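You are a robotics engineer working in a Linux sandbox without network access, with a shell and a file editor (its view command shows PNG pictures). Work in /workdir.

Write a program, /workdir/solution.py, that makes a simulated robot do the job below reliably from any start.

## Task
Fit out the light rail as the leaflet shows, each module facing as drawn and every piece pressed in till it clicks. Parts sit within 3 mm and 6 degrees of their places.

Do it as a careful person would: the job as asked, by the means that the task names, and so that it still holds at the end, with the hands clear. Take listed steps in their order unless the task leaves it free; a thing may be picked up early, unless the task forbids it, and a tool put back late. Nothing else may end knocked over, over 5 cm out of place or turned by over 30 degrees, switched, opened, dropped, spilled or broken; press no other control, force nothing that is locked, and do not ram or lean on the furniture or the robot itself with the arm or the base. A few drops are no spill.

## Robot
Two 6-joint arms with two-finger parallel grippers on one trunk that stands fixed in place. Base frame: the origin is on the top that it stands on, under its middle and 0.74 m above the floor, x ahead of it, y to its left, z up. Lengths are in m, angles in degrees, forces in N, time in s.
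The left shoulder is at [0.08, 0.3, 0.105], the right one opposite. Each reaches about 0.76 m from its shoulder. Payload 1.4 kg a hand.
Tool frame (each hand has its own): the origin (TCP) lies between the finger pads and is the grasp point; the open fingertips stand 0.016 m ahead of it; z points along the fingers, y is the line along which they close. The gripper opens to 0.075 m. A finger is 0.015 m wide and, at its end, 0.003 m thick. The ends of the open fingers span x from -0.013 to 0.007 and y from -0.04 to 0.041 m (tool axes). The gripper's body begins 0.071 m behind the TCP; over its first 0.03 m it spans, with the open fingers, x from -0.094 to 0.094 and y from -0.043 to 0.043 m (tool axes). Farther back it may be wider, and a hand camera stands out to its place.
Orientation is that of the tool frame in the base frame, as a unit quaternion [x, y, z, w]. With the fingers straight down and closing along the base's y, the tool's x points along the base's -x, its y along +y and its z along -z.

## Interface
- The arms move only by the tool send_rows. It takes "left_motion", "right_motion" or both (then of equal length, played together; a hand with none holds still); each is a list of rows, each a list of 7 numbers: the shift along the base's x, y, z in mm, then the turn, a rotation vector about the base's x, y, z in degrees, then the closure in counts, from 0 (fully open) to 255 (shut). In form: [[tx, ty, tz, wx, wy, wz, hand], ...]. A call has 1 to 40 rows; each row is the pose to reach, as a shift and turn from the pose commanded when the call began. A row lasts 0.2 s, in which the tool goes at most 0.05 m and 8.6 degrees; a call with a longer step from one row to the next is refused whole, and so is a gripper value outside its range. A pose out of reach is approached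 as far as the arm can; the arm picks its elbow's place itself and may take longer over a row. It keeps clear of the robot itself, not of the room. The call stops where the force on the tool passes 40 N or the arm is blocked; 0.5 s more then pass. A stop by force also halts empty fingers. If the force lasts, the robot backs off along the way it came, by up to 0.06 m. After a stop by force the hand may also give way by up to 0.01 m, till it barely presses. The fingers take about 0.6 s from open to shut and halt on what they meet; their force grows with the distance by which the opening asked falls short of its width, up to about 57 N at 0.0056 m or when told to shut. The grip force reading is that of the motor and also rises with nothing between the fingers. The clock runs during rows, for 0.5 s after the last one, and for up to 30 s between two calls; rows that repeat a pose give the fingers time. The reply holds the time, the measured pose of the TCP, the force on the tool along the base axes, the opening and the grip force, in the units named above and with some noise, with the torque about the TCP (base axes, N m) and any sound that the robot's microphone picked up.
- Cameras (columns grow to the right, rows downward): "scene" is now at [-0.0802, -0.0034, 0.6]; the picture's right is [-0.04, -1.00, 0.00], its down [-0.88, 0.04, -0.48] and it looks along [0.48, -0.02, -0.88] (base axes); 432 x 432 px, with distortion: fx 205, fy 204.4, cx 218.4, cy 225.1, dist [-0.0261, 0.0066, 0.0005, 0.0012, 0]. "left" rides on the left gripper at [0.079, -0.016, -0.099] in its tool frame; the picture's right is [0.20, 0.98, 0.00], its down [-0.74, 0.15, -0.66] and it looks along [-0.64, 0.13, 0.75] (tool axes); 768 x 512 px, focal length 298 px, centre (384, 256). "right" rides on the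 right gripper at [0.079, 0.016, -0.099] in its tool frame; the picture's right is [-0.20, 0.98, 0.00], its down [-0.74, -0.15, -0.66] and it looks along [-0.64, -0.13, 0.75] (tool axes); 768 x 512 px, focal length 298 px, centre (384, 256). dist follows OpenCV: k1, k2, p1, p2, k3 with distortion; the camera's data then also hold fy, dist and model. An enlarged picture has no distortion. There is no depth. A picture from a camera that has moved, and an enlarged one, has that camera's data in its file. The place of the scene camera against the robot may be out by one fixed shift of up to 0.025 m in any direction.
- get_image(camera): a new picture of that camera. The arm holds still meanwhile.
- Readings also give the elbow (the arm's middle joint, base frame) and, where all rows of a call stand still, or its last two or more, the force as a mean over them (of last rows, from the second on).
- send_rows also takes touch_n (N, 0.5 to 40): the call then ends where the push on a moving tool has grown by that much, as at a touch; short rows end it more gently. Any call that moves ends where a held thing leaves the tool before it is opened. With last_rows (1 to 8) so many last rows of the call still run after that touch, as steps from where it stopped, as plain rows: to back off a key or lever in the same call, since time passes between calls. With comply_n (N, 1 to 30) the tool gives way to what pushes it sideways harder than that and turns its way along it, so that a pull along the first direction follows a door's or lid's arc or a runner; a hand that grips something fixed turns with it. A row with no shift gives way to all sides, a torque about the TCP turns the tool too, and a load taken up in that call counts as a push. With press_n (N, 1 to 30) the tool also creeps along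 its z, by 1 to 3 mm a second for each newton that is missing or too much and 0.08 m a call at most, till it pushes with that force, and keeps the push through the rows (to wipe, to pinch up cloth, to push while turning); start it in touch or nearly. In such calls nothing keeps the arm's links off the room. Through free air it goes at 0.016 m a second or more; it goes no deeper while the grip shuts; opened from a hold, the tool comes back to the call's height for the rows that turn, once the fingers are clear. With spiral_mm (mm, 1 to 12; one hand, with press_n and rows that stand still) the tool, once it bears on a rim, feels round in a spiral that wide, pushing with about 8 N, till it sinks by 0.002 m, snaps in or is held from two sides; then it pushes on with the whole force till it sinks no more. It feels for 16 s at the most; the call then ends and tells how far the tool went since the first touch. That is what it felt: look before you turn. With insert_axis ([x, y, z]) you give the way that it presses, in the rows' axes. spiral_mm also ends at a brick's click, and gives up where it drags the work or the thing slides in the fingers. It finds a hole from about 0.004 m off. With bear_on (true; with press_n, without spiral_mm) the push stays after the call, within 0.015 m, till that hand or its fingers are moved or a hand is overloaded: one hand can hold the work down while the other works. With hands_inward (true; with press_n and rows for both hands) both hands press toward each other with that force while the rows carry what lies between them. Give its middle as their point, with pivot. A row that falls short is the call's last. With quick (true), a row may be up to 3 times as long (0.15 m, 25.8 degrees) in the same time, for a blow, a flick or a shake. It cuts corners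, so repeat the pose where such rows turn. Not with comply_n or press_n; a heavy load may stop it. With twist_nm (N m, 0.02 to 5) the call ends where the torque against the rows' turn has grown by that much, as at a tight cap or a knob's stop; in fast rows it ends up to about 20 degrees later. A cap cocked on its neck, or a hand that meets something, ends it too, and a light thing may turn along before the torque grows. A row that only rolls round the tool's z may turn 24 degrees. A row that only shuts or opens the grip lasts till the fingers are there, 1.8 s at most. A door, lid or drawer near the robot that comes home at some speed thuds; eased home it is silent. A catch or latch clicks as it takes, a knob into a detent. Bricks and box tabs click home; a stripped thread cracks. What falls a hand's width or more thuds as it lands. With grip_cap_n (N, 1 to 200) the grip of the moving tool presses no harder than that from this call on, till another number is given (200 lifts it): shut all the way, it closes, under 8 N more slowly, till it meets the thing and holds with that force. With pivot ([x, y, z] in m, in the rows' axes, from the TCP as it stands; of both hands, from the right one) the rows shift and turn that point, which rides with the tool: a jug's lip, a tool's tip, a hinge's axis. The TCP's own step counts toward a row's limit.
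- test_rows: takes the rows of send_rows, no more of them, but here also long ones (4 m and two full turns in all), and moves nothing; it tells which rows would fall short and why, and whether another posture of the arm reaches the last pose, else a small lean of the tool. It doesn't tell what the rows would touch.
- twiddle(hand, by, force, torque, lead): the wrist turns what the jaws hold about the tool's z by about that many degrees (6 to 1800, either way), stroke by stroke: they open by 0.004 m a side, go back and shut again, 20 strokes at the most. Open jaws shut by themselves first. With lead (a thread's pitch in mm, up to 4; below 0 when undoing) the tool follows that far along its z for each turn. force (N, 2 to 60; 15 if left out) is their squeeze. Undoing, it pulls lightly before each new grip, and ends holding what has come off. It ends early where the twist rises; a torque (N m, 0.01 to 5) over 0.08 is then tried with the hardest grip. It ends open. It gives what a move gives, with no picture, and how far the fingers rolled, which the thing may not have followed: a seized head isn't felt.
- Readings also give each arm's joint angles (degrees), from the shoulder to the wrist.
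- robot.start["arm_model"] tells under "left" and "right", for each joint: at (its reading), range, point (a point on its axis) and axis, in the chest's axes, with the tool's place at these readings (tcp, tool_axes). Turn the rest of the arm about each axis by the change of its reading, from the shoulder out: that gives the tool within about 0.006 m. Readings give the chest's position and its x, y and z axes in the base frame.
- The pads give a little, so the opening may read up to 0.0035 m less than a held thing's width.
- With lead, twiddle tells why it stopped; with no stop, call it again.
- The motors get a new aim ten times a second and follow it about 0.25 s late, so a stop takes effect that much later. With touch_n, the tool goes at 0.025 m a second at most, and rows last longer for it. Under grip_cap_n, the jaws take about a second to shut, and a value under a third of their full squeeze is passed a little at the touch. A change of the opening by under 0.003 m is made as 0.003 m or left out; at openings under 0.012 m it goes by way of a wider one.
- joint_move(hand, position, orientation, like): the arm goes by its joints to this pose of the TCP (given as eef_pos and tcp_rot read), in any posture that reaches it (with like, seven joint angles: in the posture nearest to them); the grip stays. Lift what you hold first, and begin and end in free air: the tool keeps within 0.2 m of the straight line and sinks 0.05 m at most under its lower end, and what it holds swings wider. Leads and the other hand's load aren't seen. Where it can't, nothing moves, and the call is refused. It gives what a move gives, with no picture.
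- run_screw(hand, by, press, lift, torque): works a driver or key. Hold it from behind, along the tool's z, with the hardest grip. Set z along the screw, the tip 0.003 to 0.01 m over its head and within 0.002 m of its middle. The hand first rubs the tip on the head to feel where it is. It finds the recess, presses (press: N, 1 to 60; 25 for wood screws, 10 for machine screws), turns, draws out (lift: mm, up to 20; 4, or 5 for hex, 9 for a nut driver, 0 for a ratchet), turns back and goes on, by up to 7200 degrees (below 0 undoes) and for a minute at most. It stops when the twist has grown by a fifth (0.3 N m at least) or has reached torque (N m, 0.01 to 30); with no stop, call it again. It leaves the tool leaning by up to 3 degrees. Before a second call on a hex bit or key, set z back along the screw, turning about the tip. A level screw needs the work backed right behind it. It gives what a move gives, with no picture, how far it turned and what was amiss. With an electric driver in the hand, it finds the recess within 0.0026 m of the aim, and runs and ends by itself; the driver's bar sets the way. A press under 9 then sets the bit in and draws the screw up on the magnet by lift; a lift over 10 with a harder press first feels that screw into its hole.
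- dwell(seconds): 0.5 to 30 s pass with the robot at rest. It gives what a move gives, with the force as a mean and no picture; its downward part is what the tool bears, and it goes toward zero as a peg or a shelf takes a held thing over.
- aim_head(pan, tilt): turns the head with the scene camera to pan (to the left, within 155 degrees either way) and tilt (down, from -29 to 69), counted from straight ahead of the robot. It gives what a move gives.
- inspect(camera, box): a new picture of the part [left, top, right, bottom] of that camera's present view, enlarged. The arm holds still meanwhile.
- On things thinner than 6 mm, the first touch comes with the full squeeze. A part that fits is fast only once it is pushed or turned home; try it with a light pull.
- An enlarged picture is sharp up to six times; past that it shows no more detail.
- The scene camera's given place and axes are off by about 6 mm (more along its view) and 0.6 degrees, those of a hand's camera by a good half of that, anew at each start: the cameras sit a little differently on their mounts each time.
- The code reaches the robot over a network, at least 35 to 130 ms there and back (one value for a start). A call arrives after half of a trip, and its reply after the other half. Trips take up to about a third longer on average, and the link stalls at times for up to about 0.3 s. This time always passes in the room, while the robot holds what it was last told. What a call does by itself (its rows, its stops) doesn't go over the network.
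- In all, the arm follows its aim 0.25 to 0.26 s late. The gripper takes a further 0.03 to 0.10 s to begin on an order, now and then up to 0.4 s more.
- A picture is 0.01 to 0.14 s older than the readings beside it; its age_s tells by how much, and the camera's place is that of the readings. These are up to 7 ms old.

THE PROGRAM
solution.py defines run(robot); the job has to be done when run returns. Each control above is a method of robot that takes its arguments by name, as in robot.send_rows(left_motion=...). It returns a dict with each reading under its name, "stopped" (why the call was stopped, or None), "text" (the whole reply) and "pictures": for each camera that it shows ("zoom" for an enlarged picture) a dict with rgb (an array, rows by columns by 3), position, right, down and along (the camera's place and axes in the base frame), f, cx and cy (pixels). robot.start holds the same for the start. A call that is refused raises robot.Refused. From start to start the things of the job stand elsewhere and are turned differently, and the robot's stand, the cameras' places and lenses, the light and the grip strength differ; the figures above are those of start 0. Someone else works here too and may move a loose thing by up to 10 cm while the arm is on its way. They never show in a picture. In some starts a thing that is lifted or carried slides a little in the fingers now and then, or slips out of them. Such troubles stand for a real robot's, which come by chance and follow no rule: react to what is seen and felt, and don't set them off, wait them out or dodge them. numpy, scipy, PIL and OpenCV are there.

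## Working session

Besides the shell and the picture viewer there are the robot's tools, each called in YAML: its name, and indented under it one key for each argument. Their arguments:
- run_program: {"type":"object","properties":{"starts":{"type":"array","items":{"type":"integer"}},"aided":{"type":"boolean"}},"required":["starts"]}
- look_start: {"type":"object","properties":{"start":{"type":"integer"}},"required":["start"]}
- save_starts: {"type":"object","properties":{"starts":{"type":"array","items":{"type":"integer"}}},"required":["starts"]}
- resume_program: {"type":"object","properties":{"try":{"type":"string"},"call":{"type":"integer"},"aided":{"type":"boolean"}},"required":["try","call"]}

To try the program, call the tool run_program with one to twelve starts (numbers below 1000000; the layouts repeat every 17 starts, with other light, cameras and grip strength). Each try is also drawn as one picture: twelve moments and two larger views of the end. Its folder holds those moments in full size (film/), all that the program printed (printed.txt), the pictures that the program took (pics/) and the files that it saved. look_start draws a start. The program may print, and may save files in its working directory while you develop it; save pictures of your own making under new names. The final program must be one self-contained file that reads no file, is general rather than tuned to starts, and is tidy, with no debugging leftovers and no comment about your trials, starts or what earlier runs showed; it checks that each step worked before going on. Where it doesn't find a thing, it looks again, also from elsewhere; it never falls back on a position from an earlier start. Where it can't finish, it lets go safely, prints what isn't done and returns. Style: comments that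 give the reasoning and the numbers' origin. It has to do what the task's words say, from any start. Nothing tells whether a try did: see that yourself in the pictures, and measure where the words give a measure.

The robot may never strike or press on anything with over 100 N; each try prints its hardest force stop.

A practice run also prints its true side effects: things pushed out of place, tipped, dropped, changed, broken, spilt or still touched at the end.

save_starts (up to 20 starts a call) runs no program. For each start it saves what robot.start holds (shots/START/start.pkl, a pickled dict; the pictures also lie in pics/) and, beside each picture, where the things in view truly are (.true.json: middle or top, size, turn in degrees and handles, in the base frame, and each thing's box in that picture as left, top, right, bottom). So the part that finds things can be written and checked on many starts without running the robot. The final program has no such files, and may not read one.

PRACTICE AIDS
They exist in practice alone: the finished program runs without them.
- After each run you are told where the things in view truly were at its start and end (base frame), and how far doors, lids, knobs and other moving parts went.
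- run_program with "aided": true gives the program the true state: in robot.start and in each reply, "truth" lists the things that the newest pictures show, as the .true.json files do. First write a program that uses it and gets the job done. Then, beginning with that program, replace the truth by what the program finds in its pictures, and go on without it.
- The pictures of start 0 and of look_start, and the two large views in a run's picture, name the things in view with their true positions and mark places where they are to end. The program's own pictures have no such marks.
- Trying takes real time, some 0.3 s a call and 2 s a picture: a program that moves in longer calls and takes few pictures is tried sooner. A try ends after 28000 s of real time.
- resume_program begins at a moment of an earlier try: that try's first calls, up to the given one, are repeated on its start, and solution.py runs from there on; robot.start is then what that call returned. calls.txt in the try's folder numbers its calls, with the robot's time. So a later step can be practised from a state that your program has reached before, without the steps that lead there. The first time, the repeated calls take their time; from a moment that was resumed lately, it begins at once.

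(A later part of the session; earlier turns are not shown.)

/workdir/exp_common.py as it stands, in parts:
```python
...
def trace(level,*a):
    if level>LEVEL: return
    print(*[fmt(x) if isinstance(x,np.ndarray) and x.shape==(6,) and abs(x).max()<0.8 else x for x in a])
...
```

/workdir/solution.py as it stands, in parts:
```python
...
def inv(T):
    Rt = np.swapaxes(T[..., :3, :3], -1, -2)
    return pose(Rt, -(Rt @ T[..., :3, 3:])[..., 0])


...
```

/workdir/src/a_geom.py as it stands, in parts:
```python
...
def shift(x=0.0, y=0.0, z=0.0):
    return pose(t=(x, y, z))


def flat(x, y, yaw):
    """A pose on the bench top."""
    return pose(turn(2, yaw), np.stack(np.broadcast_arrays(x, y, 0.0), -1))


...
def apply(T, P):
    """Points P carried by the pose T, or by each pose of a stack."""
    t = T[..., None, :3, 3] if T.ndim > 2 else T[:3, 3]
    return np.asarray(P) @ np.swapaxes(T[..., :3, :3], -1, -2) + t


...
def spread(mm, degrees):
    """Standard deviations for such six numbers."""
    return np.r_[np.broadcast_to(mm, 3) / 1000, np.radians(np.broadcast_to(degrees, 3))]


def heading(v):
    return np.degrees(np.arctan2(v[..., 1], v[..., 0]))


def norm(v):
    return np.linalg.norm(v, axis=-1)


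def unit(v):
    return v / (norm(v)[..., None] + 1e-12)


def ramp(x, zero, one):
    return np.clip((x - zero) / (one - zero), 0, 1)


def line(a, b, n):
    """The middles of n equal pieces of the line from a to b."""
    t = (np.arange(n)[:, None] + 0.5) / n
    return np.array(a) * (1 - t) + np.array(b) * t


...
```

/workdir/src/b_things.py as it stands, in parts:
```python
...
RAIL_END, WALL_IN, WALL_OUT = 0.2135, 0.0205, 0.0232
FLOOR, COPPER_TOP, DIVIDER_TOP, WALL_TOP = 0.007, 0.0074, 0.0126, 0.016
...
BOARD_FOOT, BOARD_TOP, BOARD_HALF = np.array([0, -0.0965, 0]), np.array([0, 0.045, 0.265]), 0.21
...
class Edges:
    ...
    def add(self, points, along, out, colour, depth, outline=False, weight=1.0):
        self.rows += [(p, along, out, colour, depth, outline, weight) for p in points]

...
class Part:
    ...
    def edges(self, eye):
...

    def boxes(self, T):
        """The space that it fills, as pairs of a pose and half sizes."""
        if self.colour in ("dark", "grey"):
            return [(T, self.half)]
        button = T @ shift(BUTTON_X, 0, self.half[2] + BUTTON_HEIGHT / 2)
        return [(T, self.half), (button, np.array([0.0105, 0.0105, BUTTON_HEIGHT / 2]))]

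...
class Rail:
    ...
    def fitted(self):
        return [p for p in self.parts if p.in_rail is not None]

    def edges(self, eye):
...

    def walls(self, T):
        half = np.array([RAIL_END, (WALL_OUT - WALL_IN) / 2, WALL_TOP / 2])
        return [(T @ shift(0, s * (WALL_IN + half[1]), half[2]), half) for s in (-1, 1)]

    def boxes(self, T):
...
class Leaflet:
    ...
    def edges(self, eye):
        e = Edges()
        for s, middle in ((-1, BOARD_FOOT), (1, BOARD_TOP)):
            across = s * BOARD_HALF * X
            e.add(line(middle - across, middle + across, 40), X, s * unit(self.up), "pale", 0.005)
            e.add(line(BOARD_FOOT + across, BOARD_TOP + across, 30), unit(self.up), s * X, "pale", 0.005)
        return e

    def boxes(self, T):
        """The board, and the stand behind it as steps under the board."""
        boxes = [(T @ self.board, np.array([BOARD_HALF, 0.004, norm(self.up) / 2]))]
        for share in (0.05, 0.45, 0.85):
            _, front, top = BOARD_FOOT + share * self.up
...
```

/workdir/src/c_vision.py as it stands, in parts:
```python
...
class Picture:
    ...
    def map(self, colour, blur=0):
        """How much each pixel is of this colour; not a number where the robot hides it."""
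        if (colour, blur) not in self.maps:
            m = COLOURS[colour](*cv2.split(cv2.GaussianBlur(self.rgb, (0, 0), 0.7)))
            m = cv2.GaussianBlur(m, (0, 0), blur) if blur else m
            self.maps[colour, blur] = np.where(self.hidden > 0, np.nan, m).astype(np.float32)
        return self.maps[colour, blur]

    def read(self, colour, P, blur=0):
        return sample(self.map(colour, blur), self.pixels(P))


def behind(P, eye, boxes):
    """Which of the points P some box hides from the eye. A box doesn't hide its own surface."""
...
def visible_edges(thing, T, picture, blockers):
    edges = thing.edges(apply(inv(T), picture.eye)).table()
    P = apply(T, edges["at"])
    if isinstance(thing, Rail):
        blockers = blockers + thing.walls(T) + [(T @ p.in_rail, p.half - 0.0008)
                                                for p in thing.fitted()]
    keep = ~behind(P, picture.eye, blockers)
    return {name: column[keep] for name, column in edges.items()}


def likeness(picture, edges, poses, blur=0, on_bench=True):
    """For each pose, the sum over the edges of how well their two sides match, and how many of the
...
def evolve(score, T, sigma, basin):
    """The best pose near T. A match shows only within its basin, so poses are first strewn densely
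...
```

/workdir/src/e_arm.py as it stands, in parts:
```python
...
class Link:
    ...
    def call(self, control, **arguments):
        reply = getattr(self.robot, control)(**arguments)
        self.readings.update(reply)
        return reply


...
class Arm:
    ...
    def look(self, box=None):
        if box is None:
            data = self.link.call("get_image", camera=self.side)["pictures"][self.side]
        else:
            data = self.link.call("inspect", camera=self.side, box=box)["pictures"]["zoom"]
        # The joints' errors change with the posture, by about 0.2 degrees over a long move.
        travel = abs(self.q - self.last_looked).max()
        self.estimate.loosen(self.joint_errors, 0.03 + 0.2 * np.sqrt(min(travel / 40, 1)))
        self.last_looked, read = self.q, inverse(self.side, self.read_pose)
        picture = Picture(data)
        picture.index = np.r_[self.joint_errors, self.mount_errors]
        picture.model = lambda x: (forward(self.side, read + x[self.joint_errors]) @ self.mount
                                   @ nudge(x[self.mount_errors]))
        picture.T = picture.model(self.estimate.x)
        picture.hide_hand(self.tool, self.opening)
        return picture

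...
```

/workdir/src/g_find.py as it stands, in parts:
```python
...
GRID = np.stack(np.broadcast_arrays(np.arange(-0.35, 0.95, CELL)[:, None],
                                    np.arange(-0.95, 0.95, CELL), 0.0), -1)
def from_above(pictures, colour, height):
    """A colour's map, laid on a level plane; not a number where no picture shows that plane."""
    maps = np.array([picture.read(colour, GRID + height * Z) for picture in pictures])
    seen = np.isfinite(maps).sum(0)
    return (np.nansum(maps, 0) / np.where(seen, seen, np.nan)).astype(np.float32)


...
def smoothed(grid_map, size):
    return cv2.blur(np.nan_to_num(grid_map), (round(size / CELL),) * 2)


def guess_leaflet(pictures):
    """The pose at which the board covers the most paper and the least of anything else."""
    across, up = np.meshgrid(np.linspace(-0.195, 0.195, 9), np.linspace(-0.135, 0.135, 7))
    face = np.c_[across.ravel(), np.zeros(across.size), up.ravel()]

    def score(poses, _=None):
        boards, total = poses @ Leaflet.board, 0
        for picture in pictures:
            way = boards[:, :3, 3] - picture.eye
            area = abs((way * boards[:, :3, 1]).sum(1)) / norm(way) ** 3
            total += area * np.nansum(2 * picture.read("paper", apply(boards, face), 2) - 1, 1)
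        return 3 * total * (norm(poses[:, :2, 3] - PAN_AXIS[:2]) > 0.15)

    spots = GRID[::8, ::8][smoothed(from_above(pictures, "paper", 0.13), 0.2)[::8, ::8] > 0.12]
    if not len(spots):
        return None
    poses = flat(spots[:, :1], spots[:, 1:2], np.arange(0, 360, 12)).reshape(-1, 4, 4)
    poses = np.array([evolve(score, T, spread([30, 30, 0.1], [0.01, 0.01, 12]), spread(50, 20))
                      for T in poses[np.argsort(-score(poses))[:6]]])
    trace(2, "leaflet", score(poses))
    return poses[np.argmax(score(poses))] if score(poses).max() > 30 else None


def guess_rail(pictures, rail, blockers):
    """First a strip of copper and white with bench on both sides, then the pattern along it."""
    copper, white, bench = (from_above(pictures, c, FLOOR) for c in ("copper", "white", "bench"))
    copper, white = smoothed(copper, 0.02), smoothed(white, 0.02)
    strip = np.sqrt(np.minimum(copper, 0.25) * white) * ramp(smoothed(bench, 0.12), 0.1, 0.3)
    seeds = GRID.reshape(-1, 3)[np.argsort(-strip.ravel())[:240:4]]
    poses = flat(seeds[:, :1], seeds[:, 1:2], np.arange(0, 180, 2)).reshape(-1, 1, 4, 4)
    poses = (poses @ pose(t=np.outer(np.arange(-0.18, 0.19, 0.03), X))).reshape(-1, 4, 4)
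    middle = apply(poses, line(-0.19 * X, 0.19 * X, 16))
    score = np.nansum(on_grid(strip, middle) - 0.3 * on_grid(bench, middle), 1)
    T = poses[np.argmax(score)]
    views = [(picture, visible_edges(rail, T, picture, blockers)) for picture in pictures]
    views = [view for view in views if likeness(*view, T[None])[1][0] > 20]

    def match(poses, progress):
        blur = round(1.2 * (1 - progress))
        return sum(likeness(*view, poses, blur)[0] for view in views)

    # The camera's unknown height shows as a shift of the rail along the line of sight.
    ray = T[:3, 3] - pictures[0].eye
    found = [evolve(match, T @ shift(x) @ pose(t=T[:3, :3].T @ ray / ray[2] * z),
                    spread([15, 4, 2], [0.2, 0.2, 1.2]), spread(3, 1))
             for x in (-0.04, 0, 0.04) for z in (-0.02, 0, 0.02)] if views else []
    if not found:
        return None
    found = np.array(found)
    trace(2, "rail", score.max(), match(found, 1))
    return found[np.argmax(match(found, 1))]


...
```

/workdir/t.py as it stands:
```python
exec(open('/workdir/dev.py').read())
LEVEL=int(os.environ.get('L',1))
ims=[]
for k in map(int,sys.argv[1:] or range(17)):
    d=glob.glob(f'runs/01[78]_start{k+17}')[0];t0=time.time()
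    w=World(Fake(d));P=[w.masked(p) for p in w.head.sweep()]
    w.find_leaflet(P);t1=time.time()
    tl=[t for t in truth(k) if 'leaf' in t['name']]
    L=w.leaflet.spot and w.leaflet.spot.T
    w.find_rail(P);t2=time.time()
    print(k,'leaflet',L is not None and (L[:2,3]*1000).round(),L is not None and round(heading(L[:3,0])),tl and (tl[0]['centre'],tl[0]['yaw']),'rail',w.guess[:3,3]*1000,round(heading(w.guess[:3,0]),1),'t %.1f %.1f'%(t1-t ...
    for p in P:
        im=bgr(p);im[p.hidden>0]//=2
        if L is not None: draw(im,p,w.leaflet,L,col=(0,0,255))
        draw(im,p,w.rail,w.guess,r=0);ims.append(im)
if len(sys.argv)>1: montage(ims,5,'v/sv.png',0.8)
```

View /workdir/v/sv.png

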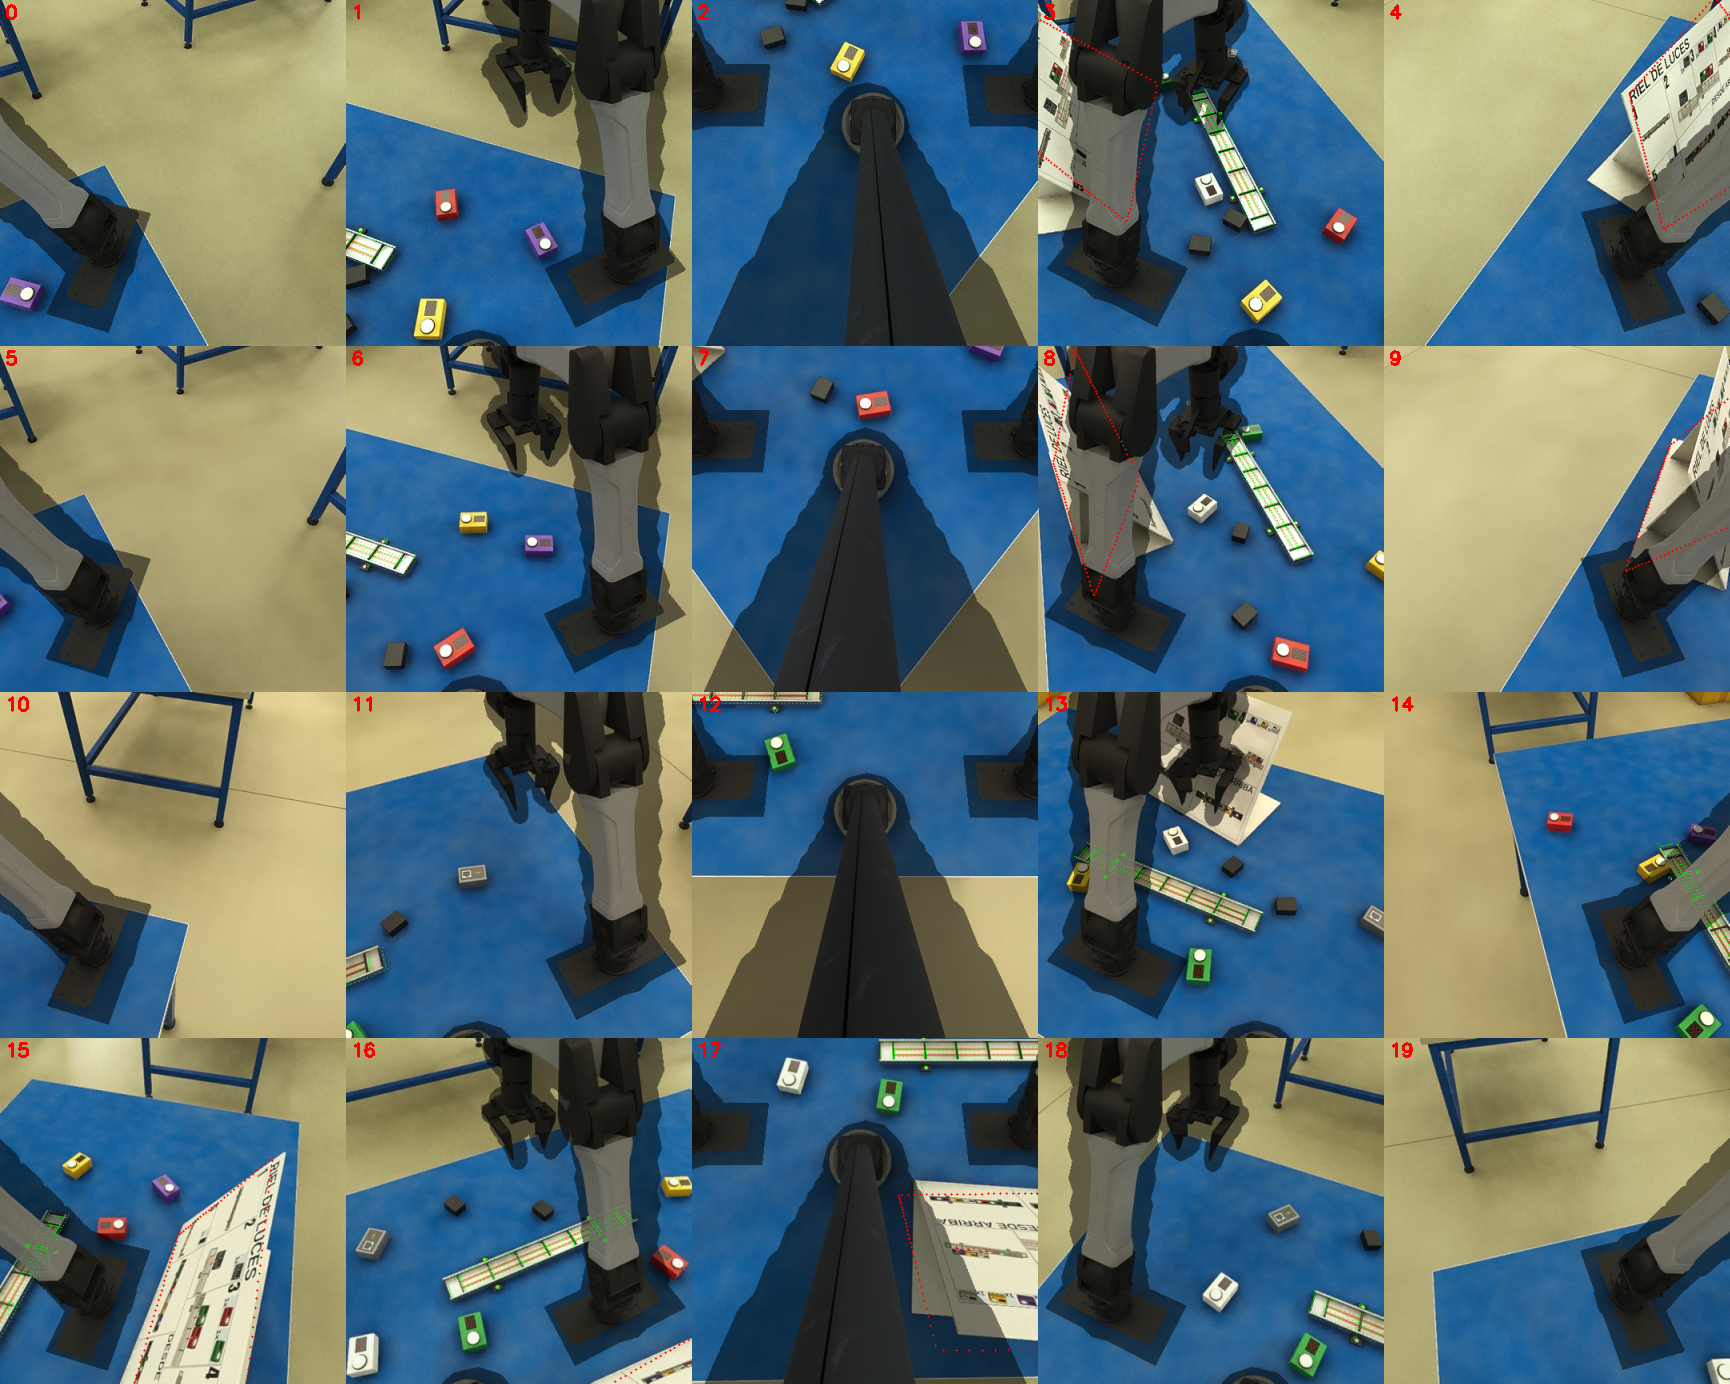

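```bash
cd /workdir && python - <<'EOF'
p='/workdir/src/b_things.py';s=open(p).read()
s=s.replace('''"pale", 0.005)
        return e
''','''"pale", 0.005)
            e.add(line(BOARD_FOOT + across, across - BOARD_FOOT, 20), Y, s * X, "pale", 0.005)
        e.add(line(-BOARD_HALF * X, BOARD_HALF * X, 40) - BOARD_FOOT, X, Y, "pale", 0.005)
        return e

    def screens(self, T):
        return self.boxes(T)[:1]
''')
s=s.replace('''    def walls(self, T):
        half = np.array([RAIL_END, (WALL_OUT - WALL_IN) / 2, WALL_TOP / 2])
        return [(T @ shift(0, s * (WALL_IN + half[1]), half[2]), half) for s in (-1, 1)]
''','''    def screens(self, T):
        half = np.array([RAIL_END, (WALL_OUT - WALL_IN) / 2, WALL_TOP / 2])
        walls = [(T @ shift(0, s * (WALL_IN + half[1]), half[2]), half) for s in (-1, 1)]
        return walls + [(T @ p.in_rail, p.half - 0.0008) for p in self.fitted()]
''')
s=s.replace('''    def boxes(self, T):
        """The space that it fills''','''    def screens(self, T):
        """Boxes with which a thing hides some of its own edges."""
        return []

    def boxes(self, T):
        """The space that it fills''')
open(p,'w').write(s)
p='/workdir/src/c_vision.py';s=open(p).read()
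a=s.index('    P = apply(T, edges["at"])\n    if isinstance');b=s.index("    return {name: column[keep]")
s=s[:a]+'    keep = ~behind(apply(T, edges["at"]), picture.eye, blockers + thing.screens(T))\n'+s[b:]
open(p,'w').write(s)
p='/workdir/src/g_find.py';s=open(p).read()
a=s.index("def guess_leaflet(");b=s.index("def guess_rail(")
s=s[:a]+'''def guess_leaflet(pictures):
    """The pose at which the board and its foot cover the most paper and the least of all else."""
    across = np.outer(np.linspace(-0.185, 0.185, 8), X)[:, None]
    board = (across + line(BOARD_FOOT, BOARD_TOP, 6)).reshape(-1, 3)
    foot = (across + line(BOARD_FOOT, -BOARD_FOOT, 4)).reshape(-1, 3)
    normal = Leaflet.board[:3, 1]

    def score(poses, _=None):
        total = 0
        for picture in pictures:
            eye = apply(inv(poses), picture.eye[None])
            # The foot counts where the line of sight to it passes clear of the board.
            share = ((BOARD_FOOT - foot) @ normal) / ((eye - foot) @ normal)
            cross = foot + share[..., None] * (eye - foot)
            hidden = ((abs(share - 0.5) < 0.5) & (abs(cross[..., 0]) < BOARD_HALF)
                      & (cross[..., 2] < BOARD_TOP[2]))
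            for points, facing, shown in ((board, normal, 1), (foot, Z, ~hidden)):
                area = abs(unit(eye - points) @ facing) / np.maximum(norm(eye - points), 0.5) ** 2
                paper = 2 * picture.read("paper", apply(poses, points), 2) - 1
                total += np.nansum(4 * area * shown * paper, 1)
        return total

    spots = GRID[::8, ::8][smoothed(from_above(pictures, "paper", 0.1), 0.2)[::8, ::8] > 0.15][:300]
    if not len(spots):
        return None
    poses = flat(spots[:, :1], spots[:, 1:2], np.arange(0, 360, 15))
    poses = poses[score(poses.reshape(-1, 4, 4)).reshape(len(spots), -1).argmax(0), range(24)]
    poses = np.array([evolve(score, T, spread([25, 25, 0.1], [0.01, 0.01, 8]), spread(50, 20))
                      for T in poses[np.argsort(-score(poses))[:8]]])
    trace(2, "leaflet", score(poses), heading(poses[:, :3, 0]))
    return poses[np.argmax(score(poses))] if score(poses).max() > 25 else None


'''+s[b:]
open(p,'w').write(s)
p='/workdir/src/e_arm.py';s=open(p).read()
s=s.replace('''            data = self.link.call("inspect", camera=self.side, box=box)["pictures"]["zoom"]
''','''            data = self.link.call("inspect", camera=self.side, box=box)["pictures"]["zoom"]
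        return self.picture(data)

    def picture(self, data):
''')
open(p,'w').write(s)
EOF
sed -i "s/    w.find_leaflet(P);t1/    H=[w.masked(a.picture(w.link.robot.start['pictures'][a.side]),a) for a in w.arms];w.find_leaflet(P+H);t1/; s/    for p in P:/    for p in P[2:]+H[:1]:/; s/montage(ims,5,/montage(ims,4,/; s/im=bgr(p);im\[p.hidden>0\]\/\/=2/im=bgr(p);im[p.hidden>0]\/\/=2/; s/ims.append(im)/ims.append(cv2.resize(im,(432,432*im.shape[0]\/\/im.shape[1])))/" t.py
export OMP_NUM_THREADS=1 OPENBLAS_NUM_THREADS=1; python t.py | cut -c1-80;  L=2 python t.py 0 1 14 7 | cut -c1-200
```

```text
0 leaflet [252. 539.] 35 ([0.266, 0.544, 0.133], 36.0) rail [394.9  225.36  21.0
1 leaflet [363. 557.] -130 ([0.301, 0.507, 0.133], 52.0) rail [474.97 165.88   0
2 leaflet [ 555. -246.] -88 ([0.546, -0.245, 0.133], -88.0) rail [ 216.71 -149.4
3 leaflet [661. -26.] 90 ([0.633, -0.029, 0.133], -130.0) rail [361.27 266.22  2
4 leaflet [557. -29.] 59 ([0.538, -0.045, 0.133], -117.0) rail [249.69 128.86  1
5 leaflet [539. -89.] -135 ([0.536, -0.091, 0.133], -135.0) rail [323.05 198.05 
6 leaflet [564. -54.] 85 ([0.572, -0.056, 0.133], -97.0) rail [ 209.86 -114.77  
7 leaflet [-140. -307.] 86 [] rail [ 223.41 -240.28    2.03] 90.5 t 1.2 4.0
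8 leaflet [636. -28.] -138 ([0.634, -0.018, 0.133], -138.0) rail [381.17 247.98 
9 leaflet [640.  54.] -153 ([0.645, 0.064, 0.133], -154.0) rail [399.08 242.61  
10 leaflet [ 601. -285.] -86 ([0.592, -0.27, 0.133], -86.0) rail [ 246.25 -215.0
11 leaflet [599.   6.] -87 ([0.581, -0.015, 0.133], -85.0) rail [224.97 -92.41  
12 leaflet [543. -14.] -137 ([0.557, -0.009, 0.133], -138.0) rail [300.64 183.2 
13 leaflet [572. -12.] -128 ([0.568, 0.011, 0.133], -128.0) rail [387.8  231.87 
14 leaflet [546. 375.] 72 ([0.552, 0.383, 0.133], -104.0) rail [234.36 298.64  1
15 leaflet [567. -28.] -145 ([0.561, -0.025, 0.133], -145.0) rail [313.3  158.37
16 leaflet [548. -46.] 61 ([0.529, -0.051, 0.133], -120.0) rail [320.18 184.85  
leaflet [237.1  164.8  254.25 186.49 234.68 189.19 137.37 174.62] [  36.95 -142.07   32.4  -127.12   34.7  -125.15  119.8  -146.59]
sight leaflet True 0.97 72 moved [-10.92 -25.16 28.39 | -0.92 -2.71 0.97] left [-10.58 -14.93 10.07 | 0.33 -0.81 -1.28] sig [31.53 29.33 21.68 | 0.72 3.31 5.96]
rail 2.2649932 [ 60.19  98.66 113.13  66.92 126.21 153.31  66.31 125.27 154.35]
0 leaflet [252. 539.] 35 ([0.266, 0.544, 0.133], 36.0) rail [394.9  225.36  21.01] 44.8 t 1.4 2.1
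leaflet [194.06 186.45 169.21 170.96  78.75 183.25 157.86  80.71] [-130.29 -130.     51.66   51.17   74.39 -130.93 -123.53   75.34]
sight leaflet True 0.78 40 moved [-4.99 -9.00 -17.43 | -4.73 -4.90 -1.15] left [-32.75 4.11 -4.95 | -1.50 -1.44 -0.39] sig [33.03 29.51 18.37 | 3.13 4.58 7.08]
rail 1.3289714 [ 80.36 130.36 106.57  55.08  71.74  47.    51.09  53.41  46.09]
1 leaflet [363. 557.] -130 ([0.301, 0.507, 0.133], 52.0) rail [474.97 165.88   0.15] 43.4 t 1.1 2.0
leaflet [149.31 159.06 229.94 230.22 108.86 161.62 134.3  225.06] [ 51.57 168.51  71.03  72.75   7.93 169.32  -1.03  72.31]
sight leaflet False 0.54 38 moved [37.41 -14.11 -30.97 | -0.24 -1.08 3.15] left [37.41 -14.11 -30.97 | -0.24 -1.08 3.15] sig [31.85 29.41 21.75 | 0.72 3.31 5.96]
sight leaflet True 0.73 37 moved [22.11 -9.66 27.72 | -1.95 4.10 -0.12] left [11.02 -1.23 13.45 | 0.26 4.43 0.31] sig [29.57 28.35 17.06 | 3.28 4.51 7.05]
rail 3.758636 [ 63.36  82.51 129.6   71.72 100.85 146.46  51.87  77.46 146.27]
14 leaflet [546. 375.] 72 ([0.552, 0.383, 0.133], -104.0) rail [234.36 298.64  18.69] 90.0 t 1.3 3.9
leaflet [320.01 249.93 295.77 259.   297.01 224.97 177.86 213.46] [ 85.86 -97.29  86.39 -98.09  85.55 154.89 106.78 -94.71]
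sight leaflet False 0.49 17 moved [-12.28 6.56 -4.93 | -2.29 -4.51 -1.57] left [-12.28 6.56 -4.93 | -2.29 -4.51 -1.57] sig [31.56 28.78 21.20 | 0.72 3.31 5.96]
rail 4.3696346 [227.56 291.4  274.17 230.64 290.85 270.09 202.57 243.88 224.18]
7 leaflet [-140. -307.] 86 [] rail [ 223.41 -240.28    2.03] 90.5 t 1.0 3.6
```

View /workdir/v/sv.png

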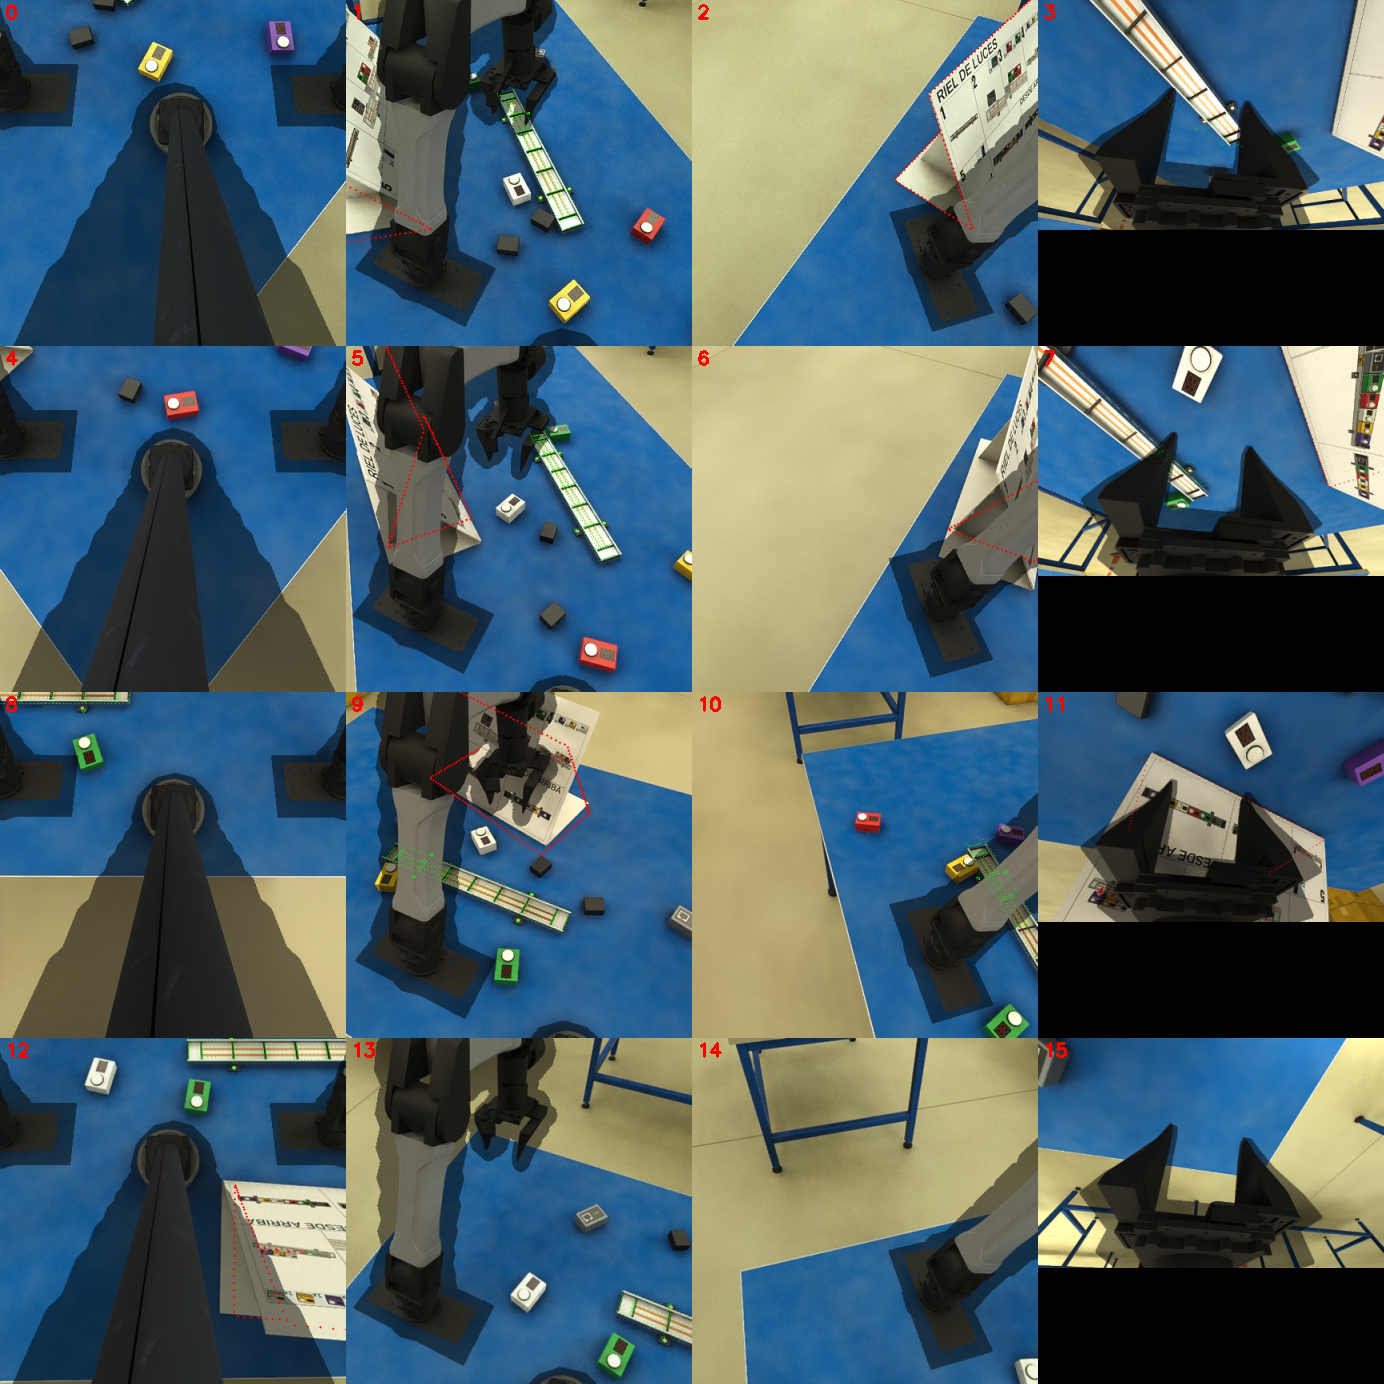

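```bash
cd /workdir && python - <<'EOF'
p='/workdir/src/g_find.py';s=open(p).read()
a=s.index("    spots = GRID[::8, ::8]");b=s.index("def guess_rail(")
s=s[:a]+'''    def refined(T):
        T = evolve(score, T, spread([25, 25, 0.1], [0.01, 0.01, 8]), spread(50, 20))
        views = [(picture, visible_edges(Leaflet(), T, picture, [])) for picture in pictures]

        def outlined(poses, progress):
            return score(poses) + 2 * sum(likeness(*view, poses, round(4 - 3 * progress))[0] for view in views)

        T = evolve(outlined, T, spread([15, 15, 10], [0.01, 0.01, 3]), spread(12, 3))
        return outlined(T[None], 0.5)[0], T

    # The leaflet stands on the bench, so some bench shows near it.
    likely = (smoothed(from_above(pictures, "paper", 0.08), 0.15)
              * ramp(smoothed(from_above(pictures, "bench", 0), 0.5), 0, 0.15))[::8, ::8]
    spots = GRID[::8, ::8].reshape(-1, 3)[np.argsort(-likely.ravel())[:250]]
    poses = flat(spots[:, :1], spots[:, 1:2], np.arange(0, 360, 15))
    poses = poses[score(poses.reshape(-1, 4, 4)).reshape(len(spots), -1).argmax(0), range(24)]
    found = [refined(T) for T in poses[np.argsort(-score(poses))[:6]]]
    trace(2, "leaflet", [(round(s), round(heading(T[:3, 0]))) for s, T in found])
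    best, T = max(found, key=lambda entry: entry[0])
    return T if best > 80 else None


'''+s[b:]
open(p,'w').write(s)
p='/workdir/src/c_vision.py';s=open(p).read()
s=s.replace('''            m = cv2.GaussianBlur(m, (0, 0), blur) if blur else m
''','''            m = cv2.GaussianBlur(m, (0, 0), blur) if blur else m
''')
open(p,'w').write(s)
EOF
export OMP_NUM_THREADS=1 OPENBLAS_NUM_THREADS=1; L=2 python t.py | grep -v "^rail" | cut -c1-120
```

```text
leaflet [(313, 36), (225, -143), (311, 36), (207, -127), (312, 36), (209, -127)]
sight leaflet True 0.95 70 moved [-22.61 -31.56 22.79 | -1.04 -1.02 -1.80] left [-10.00 -14.07 9.46 | 0.30 -0.75 -1.21] 
0 leaflet [253. 544.] 35 ([0.266, 0.544, 0.133], 36.0) rail [394.9  225.36  21.01] 44.8 t 2.2 2.0
leaflet [(231, -130), (232, -130), (225, 49), (222, 49), (93, 77), (227, -130)]
sight leaflet True 0.79 34 moved [2.98 -1.88 -1.77 | -6.88 1.70 0.17] left [-4.88 7.75 -8.73 | -2.55 2.42 0.76] sig [33.
1 leaflet [336. 517.] -130 ([0.301, 0.507, 0.133], 52.0) rail [474.97 165.88   0.15] 43.4 t 2.1 2.1
leaflet [(375, -91), (390, 91), (375, -91), (375, -91), (388, 90), (384, 90)]
sight leaflet False 0.68 102 moved [5.38 -6.69 13.40 | -1.65 0.08 1.01] left [5.38 -6.69 13.40 | -1.65 0.08 1.01] sig [3
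sight leaflet True 0.71 37 moved [-12.49 -30.28 -62.78 | 0.20 -0.89 0.76] left [-3.43 -7.48 -30.16 | 0.12 -0.06 0.19] si
2 leaflet [ 550. -257.] 92 ([0.546, -0.245, 0.133], -88.0) rail [ 211.27 -148.12   16.97] 90.5 t 2.2 4.1
leaflet [(380, 88), (434, 49), (364, -72), (329, -102), (353, -80), (380, 88)]
sight leaflet False 0.6 59 moved [-1.98 5.60 17.14 | 1.04 -1.41 1.65] left [-1.98 5.60 17.14 | 1.04 -1.41 1.65] sig [31.
sight leaflet False 0.57 43 moved [19.12 2.96 13.77 | 0.22 0.16 1.18] left [19.12 2.96 13.77 | 0.22 0.16 1.18] sig [32.0
sight leaflet False 0.67 41 moved [0.20 -11.55 -19.65 | 0.29 2.95 -0.77] left [0.20 -11.55 -19.65 | 0.29 2.95 -0.77] sig
3 leaflet [640. -25.] 49 ([0.633, -0.029, 0.133], -130.0) rail [361.27 266.22  22.77] 44.8 t 2.2 2.8
leaflet [(509, 60), (480, -115), (479, 68), (527, 60), (481, -112), (463, -125)]
sight leaflet False 0.65 67 moved [14.88 -15.33 5.21 | 0.19 -1.72 2.29] left [14.88 -15.33 5.21 | 0.19 -1.72 2.29] sig [
sight leaflet False 0.53 42 moved [41.60 -9.88 -7.63 | 0.66 3.63 1.33] left [41.60 -9.88 -7.63 | 0.66 3.63 1.33] sig [32
sight leaflet True 0.73 44 moved [15.70 -12.08 -12.33 | -2.85 1.47 -0.18] left [0.24 0.29 -0.11 | -0.16 -0.04 -0.02] sig
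4 leaflet [556. -28.] 59 ([0.538, -0.045, 0.133], -117.0) rail [249.69 128.86  14.62] 45.8 t 2.2 2.9
leaflet [(484, -134), (379, 46), (453, -135), (484, -134), (351, 47), (316, 54)]
sight leaflet True 0.98 88 moved [5.12 -31.74 -17.81 | -1.46 0.51 -0.59] left [-1.49 5.48 -0.61 | -0.72 -0.10 -0.09] sig
sight leaflet False 0.62 21 moved [3.36 10.24 -12.48 | 3.00 0.67 -0.91] left [3.36 10.24 -12.48 | 3.00 0.67 -0.91] sig [
5 leaflet [549. -89.] -135 ([0.536, -0.091, 0.133], -135.0) rail [326.24 197.3   -4.21] 44.9 t 2.0 2.8
leaflet [(619, 86), (619, 86), (593, 82), (536, -97), (628, 85), (478, 180)]
sight leaflet False 0.69 53 moved [-29.15 20.68 -3.52 | 0.24 8.85 -3.65] left [-29.15 20.68 -3.52 | 0.24 8.85 -3.65] sig
sight leaflet False 0.57 50 moved [-36.95 6.99 -32.40 | -0.17 -14.11 2.33] left [-36.95 6.99 -32.40 | -0.17 -14.11 2.33]
sight leaflet True 0.95 40 moved [-1.01 13.66 18.23 | -3.42 -1.25 0.26] left [1.29 2.00 -2.57 | -2.05 0.48 -0.04] sig [3
6 leaflet [569. -54.] 85 ([0.572, -0.056, 0.133], -97.0) rail [ 209.86 -114.77   20.78] 89.8 t 2.2 3.7
leaflet [(350, 85), (299, -99), (323, 85), (276, -96), (326, 85), (233, 156)]
sight leaflet False 0.47 17 moved [-11.26 5.21 -5.51 | -2.33 -3.71 -0.43] left [-11.26 5.21 -5.51 | -2.33 -3.71 -0.43] s
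7 leaflet [-141. -302.] 85 [] rail [ 223.41 -240.28    2.03] 90.5 t 2.0 3.9
leaflet [(328, -129), (335, -129), (325, -131), (206, 73), (210, 38), (298, 40)]
sight leaflet True 1.0 78 moved [9.83 -22.95 11.02 | 0.03 4.45 -8.42] left [0.15 -0.27 0.04 | -0.01 -0.02 -0.03] sig [31
sight leaflet False 0.59 29 moved [-13.13 -19.35 -0.97 | -1.17 0.61 2.98] left [-13.13 -19.35 -0.97 | -1.17 0.61 2.98] s
8 leaflet [638. -28.] -138 ([0.634, -0.018, 0.133], -138.0) rail [383.08 249.01  -4.01] 45.4 t 2.0 2.8
leaflet [(346, -154), (349, -154), (345, -154), (297, 26), (303, 26), (281, 26)]
sight leaflet True 0.89 74 moved [7.23 -21.80 17.63 | -1.16 0.65 1.79] left [3.32 -5.29 2.44 | 0.02 0.35 0.64] sig [31.5
sight leaflet False 0.91 50 moved [-12.31 -9.99 15.19 | 0.20 1.30 0.69] left [-12.31 -9.99 15.19 | 0.20 1.30 0.69] sig [
sight leaflet True 0.85 41 moved [-9.36 -21.81 -1.56 | -0.66 2.22 0.71] left [-9.04 1.07 -8.39 | 0.40 0.96 0.19] sig [24
9 leaflet [640.  54.] -153 ([0.645, 0.064, 0.133], -154.0) rail [400.39 242.67   0.61] 45.2 t 2.1 2.8
leaflet [(320, -84), (319, -83), (310, 96), (330, 93), (309, 96), (320, -83)]
sight leaflet False 0.57 51 moved [-7.63 -26.55 -40.69 | 0.17 -0.25 0.18] left [-7.63 -26.55 -40.69 | 0.17 -0.25 0.18] s
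sight leaflet False 0.74 26 moved [-5.36 -25.72 -32.23 | 0.58 0.67 0.95] left [-5.36 -25.72 -32.23 | 0.58 0.67 0.95] sig
sight leaflet False 0.68 30 moved [8.62 -13.44 -3.18 | 0.25 2.83 1.17] left [8.62 -13.44 -3.18 | 0.25 2.83 1.17] sig [30
10 leaflet [ 571. -281.] 93 ([0.592, -0.27, 0.133], -86.0) rail [ 239.38 -213.58   -5.18] 89.9 t 2.1 3.6
leaflet [(401, -87), (396, -86), (402, 88), (396, 92), (386, 90), (384, -88)]
sight leaflet False 0.68 52 moved [-16.04 2.66 -23.01 | -0.65 10.26 2.58] left [-16.04 2.66 -23.01 | -0.65 10.26 2.58] s
sight leaflet False 0.59 44 moved [0.75 12.66 -7.18 | -0.00 -2.95 5.95] left [0.75 12.66 -7.18 | -0.00 -2.95 5.95] sig [
11 leaflet [592.   7.] 88 ([0.581, -0.015, 0.133], -85.0) rail [224.97 -92.41   1.35] 90.4 t 1.9 3.6
leaflet [(588, -137), (588, -137), (504, 48), (508, 48), (588, -137), (590, -136)]
sight leaflet True 0.94 79 moved [7.39 -25.66 2.87 | -0.56 0.66 -0.67] left [-0.17 0.23 -0.12 | -0.17 -0.04 0.06] sig [3
12 leaflet [544. -14.] -137 ([0.557, -0.009, 0.133], -138.0) rail [289.09 177.66  15.  ] 44.5 t 1.9 2.8
leaflet [(302, -125), (306, -125), (302, -125), (258, 50), (301, -125), (299, -122)]
sight leaflet True 0.98 78 moved [-7.41 -23.11 -6.49 | -1.11 1.46 -2.73] left [-1.55 5.18 -0.61 | -0.65 -0.16 -0.11] sig
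sight leaflet False 0.57 25 moved [3.56 -30.11 4.84 | 1.00 -0.60 5.48] left [3.56 -30.11 4.84 | 1.00 -0.60 5.48] sig [19
13 leaflet [571. -12.] -128 ([0.568, 0.011, 0.133], -128.0) rail [386.59 231.64  -1.35] 44.0 t 1.9 2.9
leaflet [(252, 74), (203, -101), (176, 55), (172, 169), (273, 72), (275, 72)]
sight leaflet False 0.53 38 moved [31.58 0.40 -33.78 | 0.31 -1.95 3.94] left [31.58 0.40 -33.78 | 0.31 -1.95 3.94] sig [
sight leaflet True 0.72 36 moved [11.79 5.81 7.27 | -0.80 6.92 0.67] left [5.76 -0.49 13.80 | -0.16 2.59 0.14] sig [29.9
14 leaflet [567. 385.] 70 ([0.552, 0.383, 0.133], -104.0) rail [234.36 298.64  18.69] 90.0 t 2.0 3.6
leaflet [(283, -141), (281, -142), (267, 32), (312, -141), (231, 33), (258, -146)]
sight leaflet True 0.96 85 moved [24.72 -43.02 -6.11 | -1.17 2.23 -3.66] left [-0.92 1.84 -0.47 | -0.34 -0.07 -0.03] sig
sight leaflet True 0.73 30 moved [1.94 -29.50 -34.03 | -0.64 -1.41 3.49] left [-4.89 5.89 -8.06 | 0.06 1.35 0.86] sig [2
15 leaflet [567. -29.] -145 ([0.561, -0.025, 0.133], -145.0) rail [316.03 158.94  16.84] 44.0 t 1.9 2.9
leaflet [(628, 56), (601, -119), (629, 56), (605, -119), (473, 101), (530, -131)]
sight leaflet True 0.73 66 moved [8.19 -11.31 16.22 | -0.63 -0.64 3.19] left [-0.02 0.92 4.04 | -0.52 0.62 -0.04] sig [3
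sight leaflet False 0.51 37 moved [3.74 -1.01 -6.22 | -0.51 0.03 0.05] left [3.74 -1.01 -6.22 | -0.51 0.03 0.05] sig [5.
sight leaflet False 0.7 42 moved [-5.87 7.68 -2.60 | 0.44 -0.83 -0.50] left [-5.87 7.68 -2.60 | 0.44 -0.83 -0.50] sig [1
16 leaflet [541. -52.] 60 ([0.529, -0.051, 0.133], -120.0) rail [315.8  187.4    3.55] 44.5 t 2.2 2.8
```

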